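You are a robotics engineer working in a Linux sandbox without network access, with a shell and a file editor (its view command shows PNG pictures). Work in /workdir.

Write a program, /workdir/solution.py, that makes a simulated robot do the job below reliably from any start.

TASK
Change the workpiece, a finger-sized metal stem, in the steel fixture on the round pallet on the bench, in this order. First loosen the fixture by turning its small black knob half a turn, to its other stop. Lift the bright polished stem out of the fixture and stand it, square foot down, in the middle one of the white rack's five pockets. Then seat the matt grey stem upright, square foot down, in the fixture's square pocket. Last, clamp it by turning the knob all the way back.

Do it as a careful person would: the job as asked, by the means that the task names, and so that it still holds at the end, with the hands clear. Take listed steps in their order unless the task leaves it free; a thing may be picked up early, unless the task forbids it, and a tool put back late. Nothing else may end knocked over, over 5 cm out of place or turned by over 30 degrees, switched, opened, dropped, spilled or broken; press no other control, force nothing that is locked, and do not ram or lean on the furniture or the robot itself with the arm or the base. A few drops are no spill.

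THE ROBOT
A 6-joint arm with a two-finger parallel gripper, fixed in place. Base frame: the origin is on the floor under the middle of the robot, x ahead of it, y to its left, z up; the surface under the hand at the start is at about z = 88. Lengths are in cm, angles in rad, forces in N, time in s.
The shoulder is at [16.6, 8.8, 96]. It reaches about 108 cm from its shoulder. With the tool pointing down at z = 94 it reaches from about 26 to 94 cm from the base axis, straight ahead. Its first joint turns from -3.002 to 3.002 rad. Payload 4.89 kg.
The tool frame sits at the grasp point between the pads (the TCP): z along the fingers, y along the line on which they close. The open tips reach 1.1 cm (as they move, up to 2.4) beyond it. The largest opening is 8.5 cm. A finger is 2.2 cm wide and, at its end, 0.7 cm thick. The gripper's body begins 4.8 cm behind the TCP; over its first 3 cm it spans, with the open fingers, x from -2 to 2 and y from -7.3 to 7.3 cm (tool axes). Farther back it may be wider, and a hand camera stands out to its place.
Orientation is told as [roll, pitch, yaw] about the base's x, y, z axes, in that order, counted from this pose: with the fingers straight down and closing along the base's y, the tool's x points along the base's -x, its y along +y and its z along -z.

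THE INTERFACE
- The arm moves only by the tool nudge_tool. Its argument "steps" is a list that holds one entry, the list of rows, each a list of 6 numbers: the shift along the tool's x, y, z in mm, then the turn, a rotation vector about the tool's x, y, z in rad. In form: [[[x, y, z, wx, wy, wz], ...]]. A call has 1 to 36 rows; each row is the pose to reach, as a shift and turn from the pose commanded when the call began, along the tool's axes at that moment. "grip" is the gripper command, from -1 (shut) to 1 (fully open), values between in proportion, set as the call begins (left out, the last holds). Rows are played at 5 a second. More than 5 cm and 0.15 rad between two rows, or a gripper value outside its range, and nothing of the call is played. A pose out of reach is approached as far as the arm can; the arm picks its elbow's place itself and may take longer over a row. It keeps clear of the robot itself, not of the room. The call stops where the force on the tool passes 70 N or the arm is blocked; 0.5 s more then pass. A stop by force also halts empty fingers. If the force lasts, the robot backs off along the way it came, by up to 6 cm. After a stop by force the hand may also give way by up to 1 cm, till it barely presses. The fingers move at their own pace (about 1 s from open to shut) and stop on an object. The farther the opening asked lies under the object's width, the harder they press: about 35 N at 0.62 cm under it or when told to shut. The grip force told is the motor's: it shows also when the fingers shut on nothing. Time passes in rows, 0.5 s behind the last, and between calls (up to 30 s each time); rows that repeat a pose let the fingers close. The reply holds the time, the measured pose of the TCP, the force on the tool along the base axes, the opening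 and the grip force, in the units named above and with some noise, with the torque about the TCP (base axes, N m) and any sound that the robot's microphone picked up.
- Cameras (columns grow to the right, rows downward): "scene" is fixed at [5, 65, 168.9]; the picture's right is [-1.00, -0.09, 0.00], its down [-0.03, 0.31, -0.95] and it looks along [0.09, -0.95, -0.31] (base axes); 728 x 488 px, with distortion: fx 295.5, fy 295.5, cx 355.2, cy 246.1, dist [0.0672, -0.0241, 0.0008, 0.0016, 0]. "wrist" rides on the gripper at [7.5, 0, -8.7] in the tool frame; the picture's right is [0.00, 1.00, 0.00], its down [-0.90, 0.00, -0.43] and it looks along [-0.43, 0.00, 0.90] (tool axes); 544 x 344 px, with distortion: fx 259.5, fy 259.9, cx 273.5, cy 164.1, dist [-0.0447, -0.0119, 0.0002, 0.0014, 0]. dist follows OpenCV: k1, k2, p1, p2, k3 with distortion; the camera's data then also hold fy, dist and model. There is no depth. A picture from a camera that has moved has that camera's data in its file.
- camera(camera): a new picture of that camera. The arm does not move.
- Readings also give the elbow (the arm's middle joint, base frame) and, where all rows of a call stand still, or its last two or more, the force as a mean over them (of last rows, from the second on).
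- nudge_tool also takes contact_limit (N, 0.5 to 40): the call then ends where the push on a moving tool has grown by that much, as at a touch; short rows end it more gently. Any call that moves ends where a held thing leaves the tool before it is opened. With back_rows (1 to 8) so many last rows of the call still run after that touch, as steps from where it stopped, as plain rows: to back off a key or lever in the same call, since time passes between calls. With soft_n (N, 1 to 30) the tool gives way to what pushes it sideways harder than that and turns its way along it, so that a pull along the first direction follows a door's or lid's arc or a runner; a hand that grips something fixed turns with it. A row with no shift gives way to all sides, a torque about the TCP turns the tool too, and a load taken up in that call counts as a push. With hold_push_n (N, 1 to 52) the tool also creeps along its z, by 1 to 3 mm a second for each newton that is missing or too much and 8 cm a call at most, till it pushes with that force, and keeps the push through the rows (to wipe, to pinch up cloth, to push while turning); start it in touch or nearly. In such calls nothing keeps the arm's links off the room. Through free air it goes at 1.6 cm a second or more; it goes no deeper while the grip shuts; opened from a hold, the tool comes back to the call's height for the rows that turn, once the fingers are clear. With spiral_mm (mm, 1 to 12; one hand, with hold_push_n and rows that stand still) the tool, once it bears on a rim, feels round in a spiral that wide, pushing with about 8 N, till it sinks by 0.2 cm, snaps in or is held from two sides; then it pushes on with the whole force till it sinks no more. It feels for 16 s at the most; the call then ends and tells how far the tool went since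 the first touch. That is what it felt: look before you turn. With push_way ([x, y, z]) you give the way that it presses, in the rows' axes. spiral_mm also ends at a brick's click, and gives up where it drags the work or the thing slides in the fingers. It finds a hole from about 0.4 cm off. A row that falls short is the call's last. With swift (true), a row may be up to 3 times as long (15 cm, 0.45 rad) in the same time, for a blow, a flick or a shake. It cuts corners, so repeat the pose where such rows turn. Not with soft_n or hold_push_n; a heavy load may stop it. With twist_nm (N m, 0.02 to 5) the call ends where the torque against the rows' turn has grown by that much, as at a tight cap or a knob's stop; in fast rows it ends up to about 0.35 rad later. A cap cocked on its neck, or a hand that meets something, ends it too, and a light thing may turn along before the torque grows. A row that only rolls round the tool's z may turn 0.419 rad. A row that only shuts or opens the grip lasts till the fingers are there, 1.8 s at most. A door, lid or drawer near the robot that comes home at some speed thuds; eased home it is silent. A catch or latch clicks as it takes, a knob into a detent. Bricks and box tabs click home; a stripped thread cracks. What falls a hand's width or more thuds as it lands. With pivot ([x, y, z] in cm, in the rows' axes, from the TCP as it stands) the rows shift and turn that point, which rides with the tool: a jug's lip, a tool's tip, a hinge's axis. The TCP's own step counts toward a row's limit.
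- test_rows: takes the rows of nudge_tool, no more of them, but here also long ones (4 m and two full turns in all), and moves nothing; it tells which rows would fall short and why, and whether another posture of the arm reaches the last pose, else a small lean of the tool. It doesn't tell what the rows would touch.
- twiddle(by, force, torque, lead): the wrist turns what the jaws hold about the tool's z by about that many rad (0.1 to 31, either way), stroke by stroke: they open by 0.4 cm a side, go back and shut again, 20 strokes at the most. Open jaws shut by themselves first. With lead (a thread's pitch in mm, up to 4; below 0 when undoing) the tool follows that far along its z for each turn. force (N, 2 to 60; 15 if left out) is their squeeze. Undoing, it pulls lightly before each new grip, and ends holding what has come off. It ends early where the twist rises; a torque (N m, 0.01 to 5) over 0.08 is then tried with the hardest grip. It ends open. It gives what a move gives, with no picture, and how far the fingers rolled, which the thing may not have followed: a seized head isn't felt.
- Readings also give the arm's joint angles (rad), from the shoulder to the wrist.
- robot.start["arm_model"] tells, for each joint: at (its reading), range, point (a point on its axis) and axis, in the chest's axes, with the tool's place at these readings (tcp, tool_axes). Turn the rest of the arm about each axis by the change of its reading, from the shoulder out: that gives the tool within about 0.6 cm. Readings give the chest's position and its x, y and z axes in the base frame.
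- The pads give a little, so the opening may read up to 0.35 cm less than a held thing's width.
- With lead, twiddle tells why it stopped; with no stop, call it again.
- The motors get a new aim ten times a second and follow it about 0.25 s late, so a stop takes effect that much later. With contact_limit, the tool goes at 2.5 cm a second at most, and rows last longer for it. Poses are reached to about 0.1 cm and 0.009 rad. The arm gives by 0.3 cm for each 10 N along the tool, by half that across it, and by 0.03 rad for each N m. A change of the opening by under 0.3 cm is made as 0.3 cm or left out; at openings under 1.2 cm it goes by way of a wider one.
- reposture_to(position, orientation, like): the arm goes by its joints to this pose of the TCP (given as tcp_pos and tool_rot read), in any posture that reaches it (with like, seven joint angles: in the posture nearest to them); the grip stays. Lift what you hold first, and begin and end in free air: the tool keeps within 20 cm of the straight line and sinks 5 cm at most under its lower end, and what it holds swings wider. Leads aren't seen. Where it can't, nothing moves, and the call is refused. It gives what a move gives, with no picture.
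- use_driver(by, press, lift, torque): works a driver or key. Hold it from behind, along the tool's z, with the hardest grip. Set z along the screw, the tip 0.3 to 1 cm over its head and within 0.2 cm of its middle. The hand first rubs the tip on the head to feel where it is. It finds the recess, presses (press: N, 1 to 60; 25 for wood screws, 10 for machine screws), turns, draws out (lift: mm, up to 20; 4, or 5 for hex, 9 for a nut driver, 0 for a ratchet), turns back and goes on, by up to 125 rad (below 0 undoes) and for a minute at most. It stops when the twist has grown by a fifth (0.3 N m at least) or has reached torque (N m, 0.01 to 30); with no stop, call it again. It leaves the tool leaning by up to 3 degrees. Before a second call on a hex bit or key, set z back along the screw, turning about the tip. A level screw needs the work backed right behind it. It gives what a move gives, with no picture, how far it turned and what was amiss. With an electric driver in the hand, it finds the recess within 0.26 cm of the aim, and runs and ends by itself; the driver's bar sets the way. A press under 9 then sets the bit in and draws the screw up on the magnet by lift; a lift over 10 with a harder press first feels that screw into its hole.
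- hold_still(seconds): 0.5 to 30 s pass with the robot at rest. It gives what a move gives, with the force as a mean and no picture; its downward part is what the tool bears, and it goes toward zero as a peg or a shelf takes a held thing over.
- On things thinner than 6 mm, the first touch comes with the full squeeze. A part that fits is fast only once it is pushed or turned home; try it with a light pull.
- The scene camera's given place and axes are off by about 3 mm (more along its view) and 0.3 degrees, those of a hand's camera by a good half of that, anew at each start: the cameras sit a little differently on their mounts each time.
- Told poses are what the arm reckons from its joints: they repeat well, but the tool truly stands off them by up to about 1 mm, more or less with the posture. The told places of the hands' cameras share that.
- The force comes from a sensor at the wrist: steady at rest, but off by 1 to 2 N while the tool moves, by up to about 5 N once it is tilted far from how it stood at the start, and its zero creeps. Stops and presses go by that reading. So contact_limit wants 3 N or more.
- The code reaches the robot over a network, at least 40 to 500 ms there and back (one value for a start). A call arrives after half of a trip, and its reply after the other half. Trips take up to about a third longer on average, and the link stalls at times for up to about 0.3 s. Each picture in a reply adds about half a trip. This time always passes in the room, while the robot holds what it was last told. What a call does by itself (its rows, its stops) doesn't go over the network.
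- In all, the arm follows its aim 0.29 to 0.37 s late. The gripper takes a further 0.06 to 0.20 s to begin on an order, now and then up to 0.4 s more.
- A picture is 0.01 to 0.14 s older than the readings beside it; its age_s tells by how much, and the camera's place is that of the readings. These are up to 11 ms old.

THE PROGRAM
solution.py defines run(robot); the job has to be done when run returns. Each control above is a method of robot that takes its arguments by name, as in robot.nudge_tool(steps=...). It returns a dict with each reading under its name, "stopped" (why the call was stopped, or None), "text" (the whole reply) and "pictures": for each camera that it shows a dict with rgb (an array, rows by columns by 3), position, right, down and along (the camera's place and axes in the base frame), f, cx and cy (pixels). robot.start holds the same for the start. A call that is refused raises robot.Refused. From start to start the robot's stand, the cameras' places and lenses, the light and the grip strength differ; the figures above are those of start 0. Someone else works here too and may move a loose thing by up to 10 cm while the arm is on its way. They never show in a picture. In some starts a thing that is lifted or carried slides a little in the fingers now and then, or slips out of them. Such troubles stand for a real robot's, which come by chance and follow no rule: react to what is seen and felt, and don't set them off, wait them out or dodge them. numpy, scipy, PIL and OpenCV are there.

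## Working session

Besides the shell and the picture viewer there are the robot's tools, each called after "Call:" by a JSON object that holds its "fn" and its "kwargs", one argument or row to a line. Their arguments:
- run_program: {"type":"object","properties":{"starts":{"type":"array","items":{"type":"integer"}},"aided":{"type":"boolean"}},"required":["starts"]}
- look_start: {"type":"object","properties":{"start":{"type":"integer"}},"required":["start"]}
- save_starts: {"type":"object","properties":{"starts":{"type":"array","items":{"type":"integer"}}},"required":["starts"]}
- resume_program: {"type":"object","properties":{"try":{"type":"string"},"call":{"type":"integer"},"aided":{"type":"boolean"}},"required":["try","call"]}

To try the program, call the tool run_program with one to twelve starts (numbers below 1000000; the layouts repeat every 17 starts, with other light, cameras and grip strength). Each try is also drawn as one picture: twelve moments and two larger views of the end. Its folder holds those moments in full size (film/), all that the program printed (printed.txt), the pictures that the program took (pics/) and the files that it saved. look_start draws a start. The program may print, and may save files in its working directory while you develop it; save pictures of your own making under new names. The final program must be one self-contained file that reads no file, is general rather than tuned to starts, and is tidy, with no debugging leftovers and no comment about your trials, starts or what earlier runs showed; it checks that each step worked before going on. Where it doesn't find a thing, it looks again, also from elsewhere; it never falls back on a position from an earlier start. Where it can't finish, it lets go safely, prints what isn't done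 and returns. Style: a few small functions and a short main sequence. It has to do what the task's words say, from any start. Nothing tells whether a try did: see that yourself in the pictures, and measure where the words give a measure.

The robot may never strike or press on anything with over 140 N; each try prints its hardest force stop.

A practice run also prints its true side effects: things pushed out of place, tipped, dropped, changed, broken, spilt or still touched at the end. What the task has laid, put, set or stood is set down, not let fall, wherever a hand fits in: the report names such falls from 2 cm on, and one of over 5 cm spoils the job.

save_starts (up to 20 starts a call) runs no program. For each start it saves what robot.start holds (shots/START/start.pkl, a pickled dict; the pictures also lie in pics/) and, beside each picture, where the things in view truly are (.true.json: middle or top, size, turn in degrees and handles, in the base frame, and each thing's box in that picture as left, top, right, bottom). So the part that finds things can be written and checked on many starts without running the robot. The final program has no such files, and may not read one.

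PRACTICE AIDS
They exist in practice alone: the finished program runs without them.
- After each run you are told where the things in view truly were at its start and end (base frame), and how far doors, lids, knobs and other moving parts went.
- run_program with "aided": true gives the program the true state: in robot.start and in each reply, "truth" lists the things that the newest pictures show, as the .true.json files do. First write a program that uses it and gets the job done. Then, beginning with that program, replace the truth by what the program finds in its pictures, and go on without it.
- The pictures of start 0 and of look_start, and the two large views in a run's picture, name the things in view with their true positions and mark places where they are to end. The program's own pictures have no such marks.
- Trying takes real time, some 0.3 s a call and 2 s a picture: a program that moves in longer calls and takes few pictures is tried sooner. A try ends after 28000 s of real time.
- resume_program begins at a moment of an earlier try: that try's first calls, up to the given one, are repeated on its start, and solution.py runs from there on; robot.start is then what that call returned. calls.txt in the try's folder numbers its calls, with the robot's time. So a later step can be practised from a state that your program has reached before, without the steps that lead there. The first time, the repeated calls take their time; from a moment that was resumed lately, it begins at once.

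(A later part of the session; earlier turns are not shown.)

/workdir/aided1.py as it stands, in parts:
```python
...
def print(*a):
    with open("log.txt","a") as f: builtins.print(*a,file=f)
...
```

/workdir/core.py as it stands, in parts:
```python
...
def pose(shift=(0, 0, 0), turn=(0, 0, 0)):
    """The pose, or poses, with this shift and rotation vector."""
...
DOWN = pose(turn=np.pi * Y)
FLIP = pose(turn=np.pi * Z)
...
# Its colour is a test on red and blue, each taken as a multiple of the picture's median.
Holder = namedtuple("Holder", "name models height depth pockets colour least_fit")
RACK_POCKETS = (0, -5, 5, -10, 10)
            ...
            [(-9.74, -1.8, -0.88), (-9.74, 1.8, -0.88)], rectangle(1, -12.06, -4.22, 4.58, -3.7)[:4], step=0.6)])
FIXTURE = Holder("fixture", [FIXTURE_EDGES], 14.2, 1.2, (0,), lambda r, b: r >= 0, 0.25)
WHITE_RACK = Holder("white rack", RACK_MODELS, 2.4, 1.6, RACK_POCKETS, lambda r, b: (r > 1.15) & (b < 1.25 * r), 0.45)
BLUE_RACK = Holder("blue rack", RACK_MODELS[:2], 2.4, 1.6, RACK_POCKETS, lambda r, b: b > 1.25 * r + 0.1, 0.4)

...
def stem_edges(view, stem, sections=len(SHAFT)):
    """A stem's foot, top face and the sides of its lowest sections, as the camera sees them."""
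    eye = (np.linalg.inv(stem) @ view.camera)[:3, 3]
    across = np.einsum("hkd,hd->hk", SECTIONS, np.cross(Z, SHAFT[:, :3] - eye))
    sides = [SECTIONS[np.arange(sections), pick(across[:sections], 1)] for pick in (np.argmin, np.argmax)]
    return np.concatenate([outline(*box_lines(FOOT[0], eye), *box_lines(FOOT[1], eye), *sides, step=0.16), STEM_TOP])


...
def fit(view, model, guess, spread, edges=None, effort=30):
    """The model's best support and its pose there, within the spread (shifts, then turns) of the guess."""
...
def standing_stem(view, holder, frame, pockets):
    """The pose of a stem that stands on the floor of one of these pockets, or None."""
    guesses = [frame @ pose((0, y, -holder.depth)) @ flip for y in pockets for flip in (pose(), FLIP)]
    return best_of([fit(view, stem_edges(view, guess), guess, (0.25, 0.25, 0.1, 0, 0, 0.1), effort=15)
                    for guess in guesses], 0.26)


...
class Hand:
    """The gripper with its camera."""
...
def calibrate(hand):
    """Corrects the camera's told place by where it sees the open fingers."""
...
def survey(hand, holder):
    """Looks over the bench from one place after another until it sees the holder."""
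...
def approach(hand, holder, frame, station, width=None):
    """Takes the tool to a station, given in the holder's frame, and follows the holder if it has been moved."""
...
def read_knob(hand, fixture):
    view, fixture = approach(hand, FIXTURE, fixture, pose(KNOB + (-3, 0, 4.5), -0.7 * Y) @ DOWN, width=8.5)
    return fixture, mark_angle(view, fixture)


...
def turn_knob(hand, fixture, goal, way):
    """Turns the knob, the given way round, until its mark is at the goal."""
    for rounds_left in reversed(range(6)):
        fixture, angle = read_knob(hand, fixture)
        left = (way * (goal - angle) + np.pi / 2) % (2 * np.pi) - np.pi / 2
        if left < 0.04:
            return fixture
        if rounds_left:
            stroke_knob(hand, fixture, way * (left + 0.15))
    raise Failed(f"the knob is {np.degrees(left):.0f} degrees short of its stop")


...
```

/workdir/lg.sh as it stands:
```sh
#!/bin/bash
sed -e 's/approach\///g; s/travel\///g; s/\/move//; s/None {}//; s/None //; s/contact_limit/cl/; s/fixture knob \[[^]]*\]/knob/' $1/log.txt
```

```bash
cd /workdir; for s in 500101 500094; do echo == $s; bash lg.sh runs/033_start$s | grep -E "STILL|measure_held \[|standing|insert/bring|insert/locate" | sed -e 's/transfer\///; s/seat\///; s/ M \[[^]]*\]//; s/ err \[[^]]*\]//' | cut -c1-190; done
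```

```text
== 500101
  FIT pick/find_stem/standing_stem [0.3  0.17] least 0.26 [ 89.16   1.56 100.95   0.     0.    -2.81] flip1
  FIT measure_held [0.45 0.42 0.41] least 0.25 [57.55 -0.13 94.97 -0.7   0.08  2.12] flip1
c 64 t 166.7 insert/bring 9 {'cl': 3.5} -> [58.65, 0.14, 97.07] [0.08, -0.26, -0.077] F [0.6, -0.8, 0.9] w 1.25 33.7 
  FIT insert/locate [0.8  0.64 0.48] least 0.45 [58.49 -0.04 90.39  0.    0.   -0.26] flip0
  STILL True 0.07 0.49 foot [58.52  0.02 91.33  0.23 -0.09 -0.15]
c 66 t 169.3 insert/bring 4 {'cl': 3.5} -> [58.57, 0.05, 96.63] [0.074, -0.255, -0.074] F [1.1, -0.7, 0.5] w 1.25 33.4 
c 67 t 175.2 insert/bring 28 {'cl': 3.5} -> [58.66, 0.11, 94.48] [0.074, -0.257, -0.074] F [0.5, -0.9, 1.4] w 1.25 34.0 stopped in row 26: the force on the tool changed by as much as was ask
  STILL True 0.06 0.35 foot [58.51 -0.04 88.74 -0.09  0.11 -0.07]
  FIT find_stem/standing_stem [0.37 0.22] least 0.26 [58.45 -0.04 88.86  0.    0.   -0.2 ] flip1
  FIT pick/find_stem/standing_stem [0.45 0.23] least 0.26 [68.45 -0.05 88.85  0.    0.   -3.78] flip0
  FIT measure_held [0.34 0.33 0.32] least 0.25 [ 88.2    1.65 106.71   1.07  -0.54   2.19] flip0
c 93 t 249.5 insert/bring 9 {'cl': 3.5} -> [88.98, 1.47, 108.85] [-0.089, -0.251, -0.019] F [0.4, -0.4, 0.6] w 1.25 33.4 
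  FIT insert/locate [0.45] least 0.25 [ 89.05   1.56 102.22   0.     0.    -0.36] flip0
  STILL True 0.01 0.5 foot [ 89.04   1.53 103.07  -0.37   0.1   -0.25]
c 95 t 251.8 insert/bring 3 {'cl': 3.5} -> [88.97, 1.45, 108.56] [-0.08, -0.257, -0.021] F [-0.3, -0.6, 0.2] w 1.25 33.5 
c 96 t 254.3 insert/bring 24 {'cl': 3.5} -> [89.02, 1.48, 108.04] [-0.081, -0.258, -0.021] F [0.1, -0.8, 1.1] w 1.25 33.9 stopped in row 8: the force on the tool changed by as much as was as
  STILL True 0.03 0.42 foot [ 89.13   1.58 102.26   0.07  -0.31  -0.25]
c 99 t 258.2 insert/bring 2 {'cl': 3.5} -> [89.01, 1.45, 109.03] [-0.075, -0.249, -0.031] F [-0.3, -0.8, 0.2] w 1.25 33.9 
  FIT insert/locate [0.45] least 0.25 [ 89.06   1.57 102.2    0.     0.    -0.4 ] flip0
  STILL True 0.02 0.48 foot [ 89.07   1.59 103.25   0.41   0.19  -0.74]
c 101 t 260.7 insert/bring 4 {'cl': 3.5} -> [89.04, 1.47, 108.53] [-0.089, -0.251, -0.019] F [-0.3, -0.8, 0.2] w 1.25 34.0 
c 102 t 263.2 insert/bring 24 {'cl': 3.5} -> [89.03, 1.49, 108.06] [-0.087, -0.253, -0.019] F [-0.1, -0.9, 1.3] w 1.25 33.8 stopped in row 8: the force on the tool changed by as much as was 
  STILL True 0.03 0.39 foot [ 89.11   1.56 102.28  -0.26  -0.02  -0.23]
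c 105 t 267.2 insert/bring 2 {'cl': 3.5} -> [89.01, 1.41, 109.03] [-0.081, -0.256, -0.021] F [-0.1, -0.6, 0.0] w 1.25 34.0 
  FIT insert/locate [0.45] least 0.25 [ 89.04   1.56 102.21   0.     0.    -0.41] flip0
  STILL True 0.02 0.52 foot [ 89.1    1.51 103.25   0.07  -0.2   -0.25]
c 107 t 269.6 insert/bring 4 {'cl': 3.5} -> [89.02, 1.42, 108.58] [-0.089, -0.251, -0.028] F [0.3, -0.9, 0.5] w 1.25 33.8 
c 108 t 272.3 insert/bring 24 {'cl': 3.5} -> [88.99, 1.37, 108.04] [-0.089, -0.253, -0.028] F [0.1, -0.6, 2.3] w 1.25 33.4 stopped in row 10: the force on the tool changed by as much as was 
  STILL True 0.01 0.38 foot [ 89.07   1.43 102.26  -0.37  -0.02  -0.77]
c 111 t 276.2 insert/bring 2 {'cl': 3.5} -> [89.06, 1.61, 108.97] [-0.089, -0.255, -0.017] F [-0.3, -0.2, 0.0] w 1.25 33.7 
  FIT insert/locate [0.42] least 0.25 [ 89.03   1.58 102.2    0.     0.    -0.38] flip0
  STILL True 0.02 0.52 foot [ 89.15   1.67 103.19  -0.37  -0.13  -0.14]
c 113 t 278.7 insert/bring 4 {'cl': 3.5} -> [88.97, 1.53, 108.58] [-0.077, -0.251, -0.021] F [0.0, -1.0, 0.2] w 1.25 33.8 
c 114 t 281.4 insert/bring 24 {'cl': 3.5} -> [88.99, 1.55, 108.05] [-0.077, -0.251, -0.021] F [-0.2, -0.2, 1.1] w 1.25 34.1 stopped in row 9: the force on the tool changed by as much as was 
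  STILL True 0.02 0.4 foot [ 89.06   1.68 102.27   0.3    0.08  -0.2 ]
c 117 t 285.2 insert/bring 2 {'cl': 3.5} -> [89.08, 1.53, 108.95] [-0.089, -0.255, -0.028] F [-0.3, -0.5, 0.0] w 1.25 33.4 
  FIT insert/locate [0.43] least 0.25 [ 89.05   1.56 102.17   0.     0.    -0.42] flip0
  STILL True 0.05 0.47 foot [ 89.17   1.59 103.17  -0.37  -0.13  -0.77]
c 119 t 287.7 insert/bring 4 {'cl': 3.5} -> [89.07, 1.41, 108.52] [-0.077, -0.251, -0.021] F [0.3, -0.5, 0.6] w 1.25 33.5 
c 120 t 290.4 insert/bring 23 {'cl': 3.5} -> [89.06, 1.4, 108.06] [-0.077, -0.251, -0.021] F [-0.1, -0.2, 1.4] w 1.25 33.5 stopped in row 9: the force on the tool changed by as much as was a
  STILL True 0.01 0.42 foot [ 89.13   1.53 102.28   0.3    0.08  -0.2 ]
c 123 t 294.4 insert/bring 2 {'cl': 3.5} -> [88.94, 1.43, 108.99] [-0.089, -0.253, -0.026] F [-0.3, -1.1, 0.2] w 1.25 33.4 
  FIT insert/locate [0.45] least 0.25 [ 89.05   1.55 102.2    0.     0.    -0.38] flip0
  STILL True 0.02 0.52 foot [ 89.02   1.49 103.21  -0.37  -0.02  -0.66]
c 125 t 296.8 insert/bring 4 {'cl': 3.5} -> [88.71, 1.47, 108.62] [-0.077, -0.251, -0.021] F [0.2, -0.1, 0.7] w 1.25 33.7 
c 126 t 299.5 insert/bring 24 {'cl': 3.5} -> [88.71, 1.48, 108.11] [-0.077, -0.251, -0.021] F [0.0, -0.7, 1.6] w 1.25 33.6 stopped in row 9: the force on the tool changed by as much as was a
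  STILL True 0.06 0.42 foot [ 88.78   1.61 102.33   0.3    0.08  -0.2 ]
  FIT measure_held [0.33 0.32 0.3 ] least 0.25 [ 88.23   1.5  106.58   0.01  -0.04   1.23] flip0
c 138 t 326.2 insert/bring 9 {'cl': 3.5} -> [88.97, 1.53, 109.04] [-0.086, -0.253, -0.054] F [-0.1, -0.7, 0.3] w 1.25 33.8 
  FIT insert/locate [0.43] least 0.25 [ 89.04   1.54 102.2    0.     0.    -0.4 ] flip0
  STILL True 0.03 0.51 foot [ 89.07   1.56 103.23  -0.2    0.2   -0.2 ]
c 140 t 328.6 insert/bring 4 {'cl': 3.5} -> [88.9, 1.45, 108.5] [-0.086, -0.251, -0.054] F [-0.1, -1.1, 0.2] w 1.25 33.3 
c 141 t 333.5 insert/bring 23 {'cl': 3.5} -> [88.93, 1.48, 106.84] [-0.077, -0.26, -0.063] F [0.2, -0.5, 1.6] w 1.25 34.1 stopped in row 21: the force on the tool changed by as much as was a
  STILL True 0.04 0.46 foot [ 89.08   1.56 101.03   0.28  -0.23  -0.58]
  FIT find_stem/standing_stem [0.37 0.16] least 0.26 [ 89.07   1.55 101.01   0.     0.    -5.25] flip0
  FIT find_stem/standing_stem [0.35 0.14] least 0.26 [ 89.14   1.57 101.     0.     0.    -5.64] flip0
== 500094
  FIT pick/find_stem/standing_stem [0.34 0.17] least 0.26 [ 89.16   6.57 100.9    0.     0.    -4.15] flip1
  FIT measure_held [0.49 0.48 0.48] least 0.25 [57.38  4.89 94.19 -1.33 -1.94  4.2 ] flip1
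c 67 t 165.2 insert/bring 8 {'cl': 3.5} -> [59.1, 4.94, 97.76] [0.093, -0.227, -0.103] F [0.1, -2.0, 0.8] w 1.25 41.7 
  FIT insert/locate [0.83 0.6  0.48] least 0.45 [58.48  4.95 90.32  0.    0.   -0.15] flip0
  STILL True 0.03 0.46 foot [58.52  4.92 91.4   0.06 -0.14  0.1 ]
c 69 t 167.3 insert/bring 4 {'cl': 3.5} -> [59.02, 5.03, 97.14] [0.093, -0.227, -0.103] F [-0.4, -1.2, 1.1] w 1.25 42.0 
c 70 t 172.7 insert/bring 27 {'cl': 3.5} -> [59.13, 5.01, 95.18] [0.087, -0.224, -0.108] F [0.4, -0.9, 1.3] w 1.25 41.4 stopped in row 24: the force on the tool changed by as much as was ask
  STILL True 0.01 0.5 foot [58.52  4.95 88.82 -0.25  0.06 -0.26]
  FIT find_stem/standing_stem [0.33 0.23] least 0.26 [58.45  4.95 88.86  0.    0.    3.01] flip1
  FIT pick/find_stem/standing_stem [0.45 0.26] least 0.26 [68.43  4.96 88.8   0.    0.   -1.98] flip0
  FIT measure_held [0.33 0.33 0.32] least 0.25 [ 88.19   6.78 106.47   1.17   3.48   3.39] flip0
c 96 t 239.8 insert/bring 8 {'cl': 3.5} -> [88.52, 6.45, 108.89] [-0.093, -0.323, -0.051] F [0.5, -1.3, 1.3] w 1.25 42.1 
  FIT insert/locate [0.41] least 0.25 [ 89.03   6.6  102.12   0.     0.    -0.41] flip0
  STILL True 0.04 0.46 foot [ 88.99   6.49 103.12  -0.54   0.03  -0.33]
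c 98 t 241.9 insert/bring 4 {'cl': 3.5} -> [88.61, 6.48, 108.39] [-0.079, -0.323, -0.054] F [0.2, -1.5, 1.0] w 1.25 41.6 
c 99 t 245.8 insert/bring 24 {'cl': 3.5} -> [88.59, 6.54, 107.11] [-0.079, -0.323, -0.054] F [0.0, -1.8, 2.2] w 1.25 41.8 stopped in row 17: the force on the tool changed by as much as was a
  STILL True 0.16 0.33 foot [ 89.06   6.66 101.34   0.22  -0.01  -0.25]
c 102 t 249.3 insert/bring 2 {'cl': 3.5} -> [88.64, 6.5, 108.91] [-0.087, -0.323, -0.058] F [0.0, -2.2, 0.7] w 1.25 41.6 
  FIT insert/locate [0.42] least 0.25 [ 89.02   6.58 102.13   0.     0.    -0.44] flip0
  STILL False 0.31 0.31 foot [ 89.11   6.58 103.14  -0.22   0.02  -0.62]
  FIT measure_held [0.3  0.29 0.28] least 0.25 [ 88.07   6.58 106.65   0.14   2.17   1.23] flip0
c 113 t 274.7 insert/bring 9 {'cl': 3.5} -> [88.4, 6.49, 108.83] [-0.086, -0.359, -0.084] F [0.2, -1.6, 0.6] w 1.25 41.7 
  FIT insert/locate [0.38] least 0.25 [ 89.02   6.6  102.15   0.     0.    -0.45] flip0
  STILL True 0.03 0.42 foot [ 89.02   6.53 103.09  -0.19   0.41  -0.57]
c 115 t 276.8 insert/bring 4 {'cl': 3.5} -> [88.31, 6.57, 108.37] [-0.079, -0.365, -0.087] F [0.4, -1.6, 2.2] w 1.25 42.0 
c 116 t 281.8 insert/bring 23 {'cl': 3.5} -> [88.39, 6.57, 106.63] [-0.08, -0.37, -0.087] F [0.5, -1.4, 2.3] w 1.25 41.7 stopped in row 22: the force on the tool changed by as much as was as
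  STILL True 0.06 0.49 foot [ 89.07   6.64 100.9    0.08  -0.24  -0.62]
  FIT find_stem/standing_stem [0.41 0.15] least 0.26 [ 89.     6.63 100.92   0.     0.    -5.68] flip0
  FIT find_stem/standing_stem [0.4  0.17] least 0.26 [ 89.15   6.61 100.9    0.     0.    -5.1 ] flip0
```

```bash
cd /workdir; cat > tmp/s8.py <<'E'
import glob,re,numpy as np
np.set_printoptions(precision=2,suppress=True,linewidth=170)
T={};F=[]
for f in sorted(glob.glob('runs/0[123]*_start*/log.txt')):
    n=int(f[5:8])
    if n<18: continue
    for l in open(f):
        m=re.match(r'  FIT (\S*standing_stem) \[([^]]*)\] least \S+ (None|\[[^]]*\])( flip\d)?',l)
        if not m: continue
        sc=[float(x) for x in m.group(2).split()]
        if m.group(3)=='None': F.append((f[5:20],m.group(1)[-32:],sc)); continue
        v=[float(x) for x in m.group(3)[1:-1].split()]
        T.setdefault((round(v[0]/10),m.group(4)),[]).append(sc[:2])
for k,a in T.items(): a=np.array(a); print(k,len(a),'best',np.percentile(a[:,0],[0,5,50,100]),'second',np.percentile(a[:,1],[0,50,100]),'gap',(a[:,0]-a[:,1]).min())
for x in F: print(x)
E
python tmp/s8.py; grep -n "standing" runs/033_start500054/log.txt runs/033_start54204/log.txt | cut -c1-170
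```

```text
(9, ' flip1') 79 best [0.26 0.29 0.32 0.39] second [0.14 0.17 0.25] gap 0.04999999999999999
(6, ' flip1') 75 best [0.3  0.33 0.37 0.42] second [0.16 0.21 0.24] gap 0.06999999999999998
(7, ' flip0') 73 best [0.38 0.39 0.44 0.48] second [0.18 0.23 0.27] gap 0.17999999999999997
(9, ' flip0') 114 best [0.33 0.34 0.38 0.44] second [0.12 0.15 0.19] gap 0.17999999999999997
runs/033_start500054/log.txt:65:  FIT transfer/pick/find_stem/standing_stem [0.26 0.16] least 0.26 [ 89.18   6.6  100.99   0.     0.    -1.77] flip1
runs/033_start500054/log.txt:98:  FIT transfer/seat/find_stem/standing_stem [0.35 0.21] least 0.26 [58.47  4.95 88.93  0.    0.    2.95] flip1
runs/033_start500054/log.txt:109:  FIT transfer/pick/find_stem/standing_stem [0.43 0.24] least 0.26 [68.47  5.03 88.9   0.    0.   -2.38] flip0
runs/033_start500054/log.txt:139:  FIT transfer/seat/find_stem/standing_stem [0.38 0.14] least 0.26 [ 89.08   6.58 101.     0.     0.    -4.08] flip0
runs/033_start500054/log.txt:181:  FIT find_stem/standing_stem [0.36 0.15] least 0.26 [ 89.18   6.6  101.02   0.     0.    -4.13] flip0
runs/033_start54204/log.txt:67:  FIT transfer/pick/find_stem/standing_stem [0.27 0.15] least 0.26 [ 89.13   6.65 101.05   0.     0.    -4.34] flip1
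runs/033_start54204/log.txt:100:  FIT transfer/seat/find_stem/standing_stem [0.3  0.23] least 0.26 [58.38  4.97 88.89  0.    0.    3.36] flip1
runs/033_start54204/log.txt:111:  FIT transfer/pick/find_stem/standing_stem [0.44 0.24] least 0.26 [68.41  5.02 88.91  0.    0.   -3.  ] flip0
runs/033_start54204/log.txt:141:  FIT transfer/seat/find_stem/standing_stem [0.37 0.14] least 0.26 [ 88.99   6.62 101.02   0.     0.    -5.38] flip0
runs/033_start54204/log.txt:184:  FIT find_stem/standing_stem [0.35 0.13] least 0.26 [ 89.11   6.61 101.05   0.     0.    -3.45] flip0
```

```bash
cd /workdir; cat > injectD.py <<'E'

def run(robot):
    hand = Hand(robot)
    calibrate(hand)
    for holder, pockets in ((FIXTURE, (0, 2, -2)), (WHITE_RACK, (5, -10)), (BLUE_RACK, (-5, 10))):
        frame = survey(hand, holder)
        for y in pockets:
            view, frame = approach(hand, holder, frame, pose((0, y, 11.8 - holder.depth), -0.26 * Y) @ DOWN, width=3.5)
            guesses = [frame @ pose((0, y if holder is not FIXTURE else 0, -holder.depth)) @ flip for flip in (pose(), FLIP)]
            print(holder.name, y, [round(float(fit(view, stem_edges(view, g), g, (0.25, 0.25, 0.1, 0, 0, 0.1), effort=15)[0]), 2) for g in guesses], end="; ")
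E
cat core.py debug.py injectD.py > solution.py; for s in 54204 500101 500032 500060; do grep -m1 -n "LOOK.*seat/find_stem" runs/033_start$s/log.txt | cut -c1-60; done
```

```text
97:LOOK 17 c 77 transfer/seat/find_stem/approach
92:LOOK 16 c 73 transfer/seat/find_stem/approach
96:LOOK 17 c 76 transfer/seat/find_stem/approach
96:LOOK 17 c 76 transfer/seat/find_stem/approach
```

Call:
{"fn": "resume_program", "kwargs": {
  "try": "033_start54204",
  "call": 77,
  "aided": true
}}

```text
start 54204: the program ran to its end; ended at 326 s after 41 calls; force stops 0; side effects: none; picture: runs/034_start54204/film.png
truly, at the start (base frame, cm): fixture knob middle [80.7, 6.6, 102.6], turned to -0.0 degrees (shut 0.0, open 180.0); bright stem middle [89.2, 6.7, 104.9], turned 90.0 degrees; finished rack third pocket top [58.5, 5.0, 88.8], turned -90.0 degrees; matt stem middle [68.4, 4.9, 92.6], turned -90.0 degrees; fixture pocket top [89.0, 6.6, 101.0], turned 90.0 degrees
truly, at the end (base frame, cm): fixture knob middle [80.7, 6.6, 102.6], turned to 180.0 degrees (shut 0.0, open 180.0); bright stem middle [58.6, 5.0, 92.6], turned 91.0 degrees; finished rack third pocket top [58.5, 5.0, 88.8], turned -90.0 degrees; matt stem middle [68.4, 4.9, 92.6], turned -90.0 degrees; fixture pocket top [89.0, 6.6, 101.0], turned 90.0 degrees; gauge pin middle [62.0, 23.0, 91.8], turned -90.0 degrees; raw rack middle [68.5, 5.0, 89.2], turned -90.0 degrees; gauge pin middle [62.0, 27.0, 91.8], turned -90.0 degrees; finished rack middle [58.5, 5.0, 89.2], turned -90.0 degrees; pin holder middle [62.0, 29.0, 89.4], turned -90.0 degrees; fixture pallet middle [85.0, 7.0, 96.6], turned 90.0 degrees; gauge pin middle [62.0, 31.0, 91.8], turned -90.0 degrees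; chip brush middle [65.4, 43.3, 88.8], turned 0.0 degrees; digital scale middle [65.3, -18.0, 88.9], turned -90.0 degrees; steel parts dish middle [93.0, -12.5, 90.1], turned -90.0 degrees; oil pad tin middle [83.0, -21.5, 89.1], turned -90.0 degrees
truly, parts that move: fixture knob turns from 0 (shut) to 180 (open) degrees: -0 at the start, -0 to 180 on the way, 180 at the end; fixture jaw slides from 0 (shut) to 5 (open) mm: 0.1 at the start, 0.1 to 5.2 on the way, 5.2 at the end; digital scale tare button slides from 0 (shut) to 2 (open) mm: -0 at the start, -0 to -0 on the way, -0 at the end; start button slides from 0 (shut) to 4 (open) mm: -0 at the start, -0 to -0 on the way, -0 at the end; right bench drawer slides from 0 (shut) to 360 (open) mm: 0 at the start, 0 to 0 on the way, 0 at the end; chuck switch turns from 0 (shut) to 90 (open) degrees: 0 at the start, 0 to 0 on the way, 0 at the end; stop button slides from 0 (shut) to 4 (open) mm: -0 at the start, -0 to -0 on the way, -0 at the end; hatch switch turns from 0 (shut) to 90 (open) degrees: 0 at the start, 0 to 0 on the way, 0 at the end
fixture 0 [0.12, 0.07]; fixture 2 [0.11, 0.11]; fixture -2 [0.15, 0.09]; white rack 5 [0.21, 0.12]; white rack -10 [0.21, 0.14]; blue rack -5 [0.11, 0.11]; blue rack 10 [0.11, 0.14];
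```

Call:
{"fn": "resume_program", "kwargs": {
  "try": "033_start500101",
  "call": 73,
  "aided": true
}}

```text
start 500101: the program ran to its end; ended at 298 s after 41 calls; force stops 0; side effects: none; picture: runs/035_start500101/film.png
truly, at the start (base frame, cm): fixture knob middle [80.7, 1.6, 102.6], turned to -0.0 degrees (shut 0.0, open 180.0); bright stem middle [89.2, 1.7, 104.9], turned 90.0 degrees; finished rack third pocket top [58.5, 0.0, 88.8], turned -90.0 degrees; matt stem middle [68.4, -0.1, 92.6], turned -90.0 degrees; fixture pocket top [89.0, 1.6, 101.0], turned 90.0 degrees; digital scale tare button middle [56.7, -28.5, 89.9], slid to -0.0 (shut 0.0, open 0.2)
truly, at the end (base frame, cm): fixture knob middle [80.7, 1.6, 102.6], turned to 180.0 degrees (shut 0.0, open 180.0); bright stem middle [58.6, 0.1, 92.6], turned 90.0 degrees; finished rack third pocket top [58.5, 0.0, 88.8], turned -90.0 degrees; matt stem middle [68.4, -0.1, 92.6], turned -90.0 degrees; fixture pocket top [89.0, 1.6, 101.0], turned 90.0 degrees; gauge pin middle [62.0, 18.0, 91.8], turned -90.0 degrees; raw rack middle [68.5, 0.0, 89.2], turned -90.0 degrees; gauge pin middle [62.0, 22.0, 91.8], turned -90.0 degrees; finished rack middle [58.5, 0.0, 89.2], turned -90.0 degrees; pin holder middle [62.0, 24.0, 89.4], turned -90.0 degrees; fixture pallet middle [85.0, 2.0, 96.6], turned 90.0 degrees; gauge pin middle [62.0, 26.0, 91.8], turned -90.0 degrees; chip brush middle [65.4, 38.3, 88.8], turned 0.0 degrees; digital scale middle [65.3, -23.0, 88.9], turned -90.0 degrees; steel parts dish middle [93.0, -17.5, 90.1], turned -90.0 degrees; oil pad tin middle [83.0, -26.5, 89.1], turned -90.0 degrees
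truly, parts that move: fixture knob turns from 0 (shut) to 180 (open) degrees: -0 at the start, -0 to 180 on the way, 180 at the end; digital scale tare button slides from 0 (shut) to 2 (open) mm: -0 at the start, -0 to -0 on the way, -0 at the end; right bench drawer slides from 0 (shut) to 360 (open) mm: 0 at the start, 0 to 0 on the way, 0 at the end; start button slides from 0 (shut) to 4 (open) mm: -0 at the start, -0 to -0 on the way, -0 at the end; fixture jaw slides from 0 (shut) to 5 (open) mm: 5.2 at the start, 5.2 to 5.2 on the way, 5.2 at the end; chuck switch turns from 0 (shut) to 90 (open) degrees: 0 at the start, 0 to 0 on the way, 0 at the end; stop button slides from 0 (shut) to 4 (open) mm: -0 at the start, -0 to -0 on the way, -0 at the end
fixture 0 [0.15, 0.12]; fixture 2 [0.15, 0.15]; fixture -2 [0.18, 0.13]; white rack 5 [0.2, 0.12]; white rack -10 [0.18, 0.12]; blue rack -5 [0.12, 0.12]; blue rack 10 [0.11, 0.13];
```

Call:
{"fn": "resume_program", "kwargs": {
  "try": "033_start500032",
  "call": 76,
  "aided": true
}}

```text
start 500032: the program ran to its end; ended at 287 s after 41 calls; force stops 0; side effects: none; picture: runs/036_start500032/film.png
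truly, at the start (base frame, cm): fixture knob middle [80.7, 6.6, 102.6], turned to -0.0 degrees (shut 0.0, open 180.0); bright stem middle [89.2, 6.7, 104.9], turned 90.0 degrees; finished rack third pocket top [58.5, 5.0, 88.8], turned -90.0 degrees; matt stem middle [68.4, 4.9, 92.6], turned -90.0 degrees; fixture pocket top [89.0, 6.6, 101.0], turned 90.0 degrees
truly, at the end (base frame, cm): fixture knob middle [80.7, 6.6, 102.6], turned to 180.0 degrees (shut 0.0, open 180.0); bright stem middle [58.6, 5.0, 92.6], turned 90.0 degrees; finished rack third pocket top [58.5, 5.0, 88.8], turned -90.0 degrees; matt stem middle [68.4, 4.9, 92.6], turned -90.0 degrees; fixture pocket top [89.0, 6.6, 101.0], turned 90.0 degrees; gauge pin middle [62.0, 23.0, 91.8], turned -90.0 degrees; raw rack middle [68.5, 5.0, 89.2], turned -90.0 degrees; gauge pin middle [62.0, 27.0, 91.8], turned -90.0 degrees; finished rack middle [58.5, 5.0, 89.2], turned -90.0 degrees; pin holder middle [62.0, 29.0, 89.4], turned -90.0 degrees; fixture pallet middle [85.0, 7.0, 96.6], turned 90.0 degrees; gauge pin middle [62.0, 31.0, 91.8], turned -90.0 degrees; chip brush middle [65.4, 43.3, 88.8], turned 0.0 degrees; digital scale middle [65.3, -18.0, 88.9], turned -90.0 degrees; steel parts dish middle [93.0, -12.5, 90.1], turned -90.0 degrees; oil pad tin middle [83.0, -21.5, 89.1], turned -90.0 degrees
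truly, parts that move: fixture knob turns from 0 (shut) to 180 (open) degrees: -0 at the start, -0 to 180 on the way, 180 at the end; digital scale tare button slides from 0 (shut) to 2 (open) mm: -0 at the start, -0 to -0 on the way, -0 at the end; start button slides from 0 (shut) to 4 (open) mm: -0 at the start, -0 to -0 on the way, -0 at the end; right bench drawer slides from 0 (shut) to 360 (open) mm: 0 at the start, 0 to 0 on the way, 0 at the end; fixture jaw slides from 0 (shut) to 5 (open) mm: 5.2 at the start, 5.2 to 5.2 on the way, 5.2 at the end; chuck switch turns from 0 (shut) to 90 (open) degrees: 0 at the start, 0 to 0 on the way, 0 at the end; hatch switch turns from 0 (shut) to 90 (open) degrees: 0 at the start, 0 to 0 on the way, 0 at the end; stop button slides from 0 (shut) to 4 (open) mm: -0 at the start, -0 to -0 on the way, -0 at the end
fixture 0 [0.15, 0.14]; fixture 2 [0.1, 0.15]; fixture -2 [0.16, 0.15]; white rack 5 [0.17, 0.2]; white rack -10 [0.15, 0.2]; blue rack -5 [0.12, 0.11]; blue rack 10 [0.12, 0.12];
```

```bash
cd /workdir; python - <<'E'
s=open('core.py').read()
def rep(a,b):
    global s
    assert s.count(a)==1,(s.count(a),a); s=s.replace(a,b)
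rep('colour least_fit")','colour least_fit least_stem_fit")')
rep("lambda r, b: r >= 0, 0.25)","lambda r, b: r >= 0, 0.25, 0.21)")
rep('''RACK_POCKETS, lambda r, b: (r > 1.15) & (b < 1.25 * r), 0.45)''','''RACK_POCKETS, lambda r, b: r > np.maximum(0.8 * b, 1.15),
                    0.45, 0.25)''')
rep("lambda r, b: b > 1.25 * r + 0.1, 0.4)","lambda r, b: b > 1.25 * r + 0.1, 0.4, 0.25)")
rep("for guess in guesses], 0.26)","for guess in guesses], holder.least_stem_fit)")
rep('''    for rounds_left in reversed(range(6)):
        fixture, angle = read_knob(hand, fixture)
        left = (way * (goal - angle) + np.pi / 2) % (2 * np.pi) - np.pi / 2
        if left < 0.04:
            return fixture
        if rounds_left:
''','''    for attempt in range(6):
        fixture, angle = read_knob(hand, fixture)
        left = (way * (goal - angle) + np.pi / 2) % (2 * np.pi) - np.pi / 2
        if left < 0.01 * (attempt + 1):  # what remains after several tries is the error of the reading
            return fixture
        if attempt < 5:
''')
open('core.py','w').write(s)
E
awk 'length>120' core.py; cat core.py debug.py > solution.py; python -c "import solution"; sed -n 72,105p core.py
```

```text
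# ---------------------------------------------------------------- shapes of things

# The fully open finger pads, in the tool's frame.
PADS = outline(*[line for s in (-1, 1) for line in (
    [(0.85, s * y, z) for y, z in ((4.57, 1.07), (4.57, -2.45), (5.1, -2.45), (5.1, 1.07), (4.57, 1.07))],
    [(0.85, s * 4.26, 1.07), (-1.1, s * 4.26, 1.07), (-1.1, s * 4.26, -2.0)])], step=0.15)

# A holder's frame lies in the mouth of its middle pocket; its other pockets are along y.
# Its colour is a test on red and blue, each taken as a multiple of the picture's median.
Holder = namedtuple("Holder", "name models height depth pockets colour least_fit least_stem_fit")
RACK_POCKETS = (0, -5, 5, -10, 10)
# Under a bright light, glare spreads a rack's top over its edges.
RACK_MODELS = [np.concatenate([
    outline(rectangle(-3.25, 3.25, -13, 13, grow=glare), step=0.8),
    outline(*[rectangle(-1.05, 1.05, y - 0.85, y + 0.85, grow=-glare) for y in RACK_POCKETS], step=0.35)])
    for glare in (0.07, 0, 0.17)]
KNOB = np.array([-8.62, 0, 0.38])
FIXTURE_EDGES = np.concatenate([
    outline(*[ring((x, y, -3.67), 0.72 * X, 0.72 * Y) for x in (-10.45, 1.18) for y in (-3.22, 3.57)],
            *[ring((-4.5, y, 2.1), 0.25 * X, 0.25 * Y, 8) for y in (-1.02, 1.07)],
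            ring(KNOB, 1.34 * Y, 1.34 * Z, 20), rectangle(-0.37, 1.29, 0.93, 1.47),
            rectangle(-2.5, 3.3, -1.87, 2.2)[:4], rectangle(-2.5, 0.97, -0.82, 0.8)[:4], step=0.3),
    outline([(-3.65, -1.8, 1.98), (-3.65, 1.8, 1.98)], [(-7.02, -1.8, 1.9), (-7.02, 1.8, 1.9)],
            [(-9.2, -1.89, -1.13), (-7.3, -1.89, -1.13)], [(-9.2, 2.58, -2.64), (-3, 2.58, -2.64)],
            [(-9.74, -1.8, -0.88), (-9.74, 1.8, -0.88)], rectangle(1, -12.06, -4.22, 4.58, -3.7)[:4], step=0.6)])
FIXTURE = Holder("fixture", [FIXTURE_EDGES], 14.2, 1.2, (0,), lambda r, b: r >= 0, 0.25, 0.21)
WHITE_RACK = Holder("white rack", RACK_MODELS, 2.4, 1.6, RACK_POCKETS, lambda r, b: r > np.maximum(0.8 * b, 1.15),
                    0.45, 0.25)
BLUE_RACK = Holder("blue rack", RACK_MODELS[:2], 2.4, 1.6, RACK_POCKETS, lambda r, b: b > 1.25 * r + 0.1, 0.4, 0.25)

# A stem's frame lies in the underside of its foot, which is two boxes. Shaft sections: x, y, z and half sizes.
FOOT = np.array([[(-0.85, -0.66, 0), (0.85, 0.66, 0.45)], [(-0.42, -0.67, 0.45), (0.42, 0.43, 1.2)]])
```

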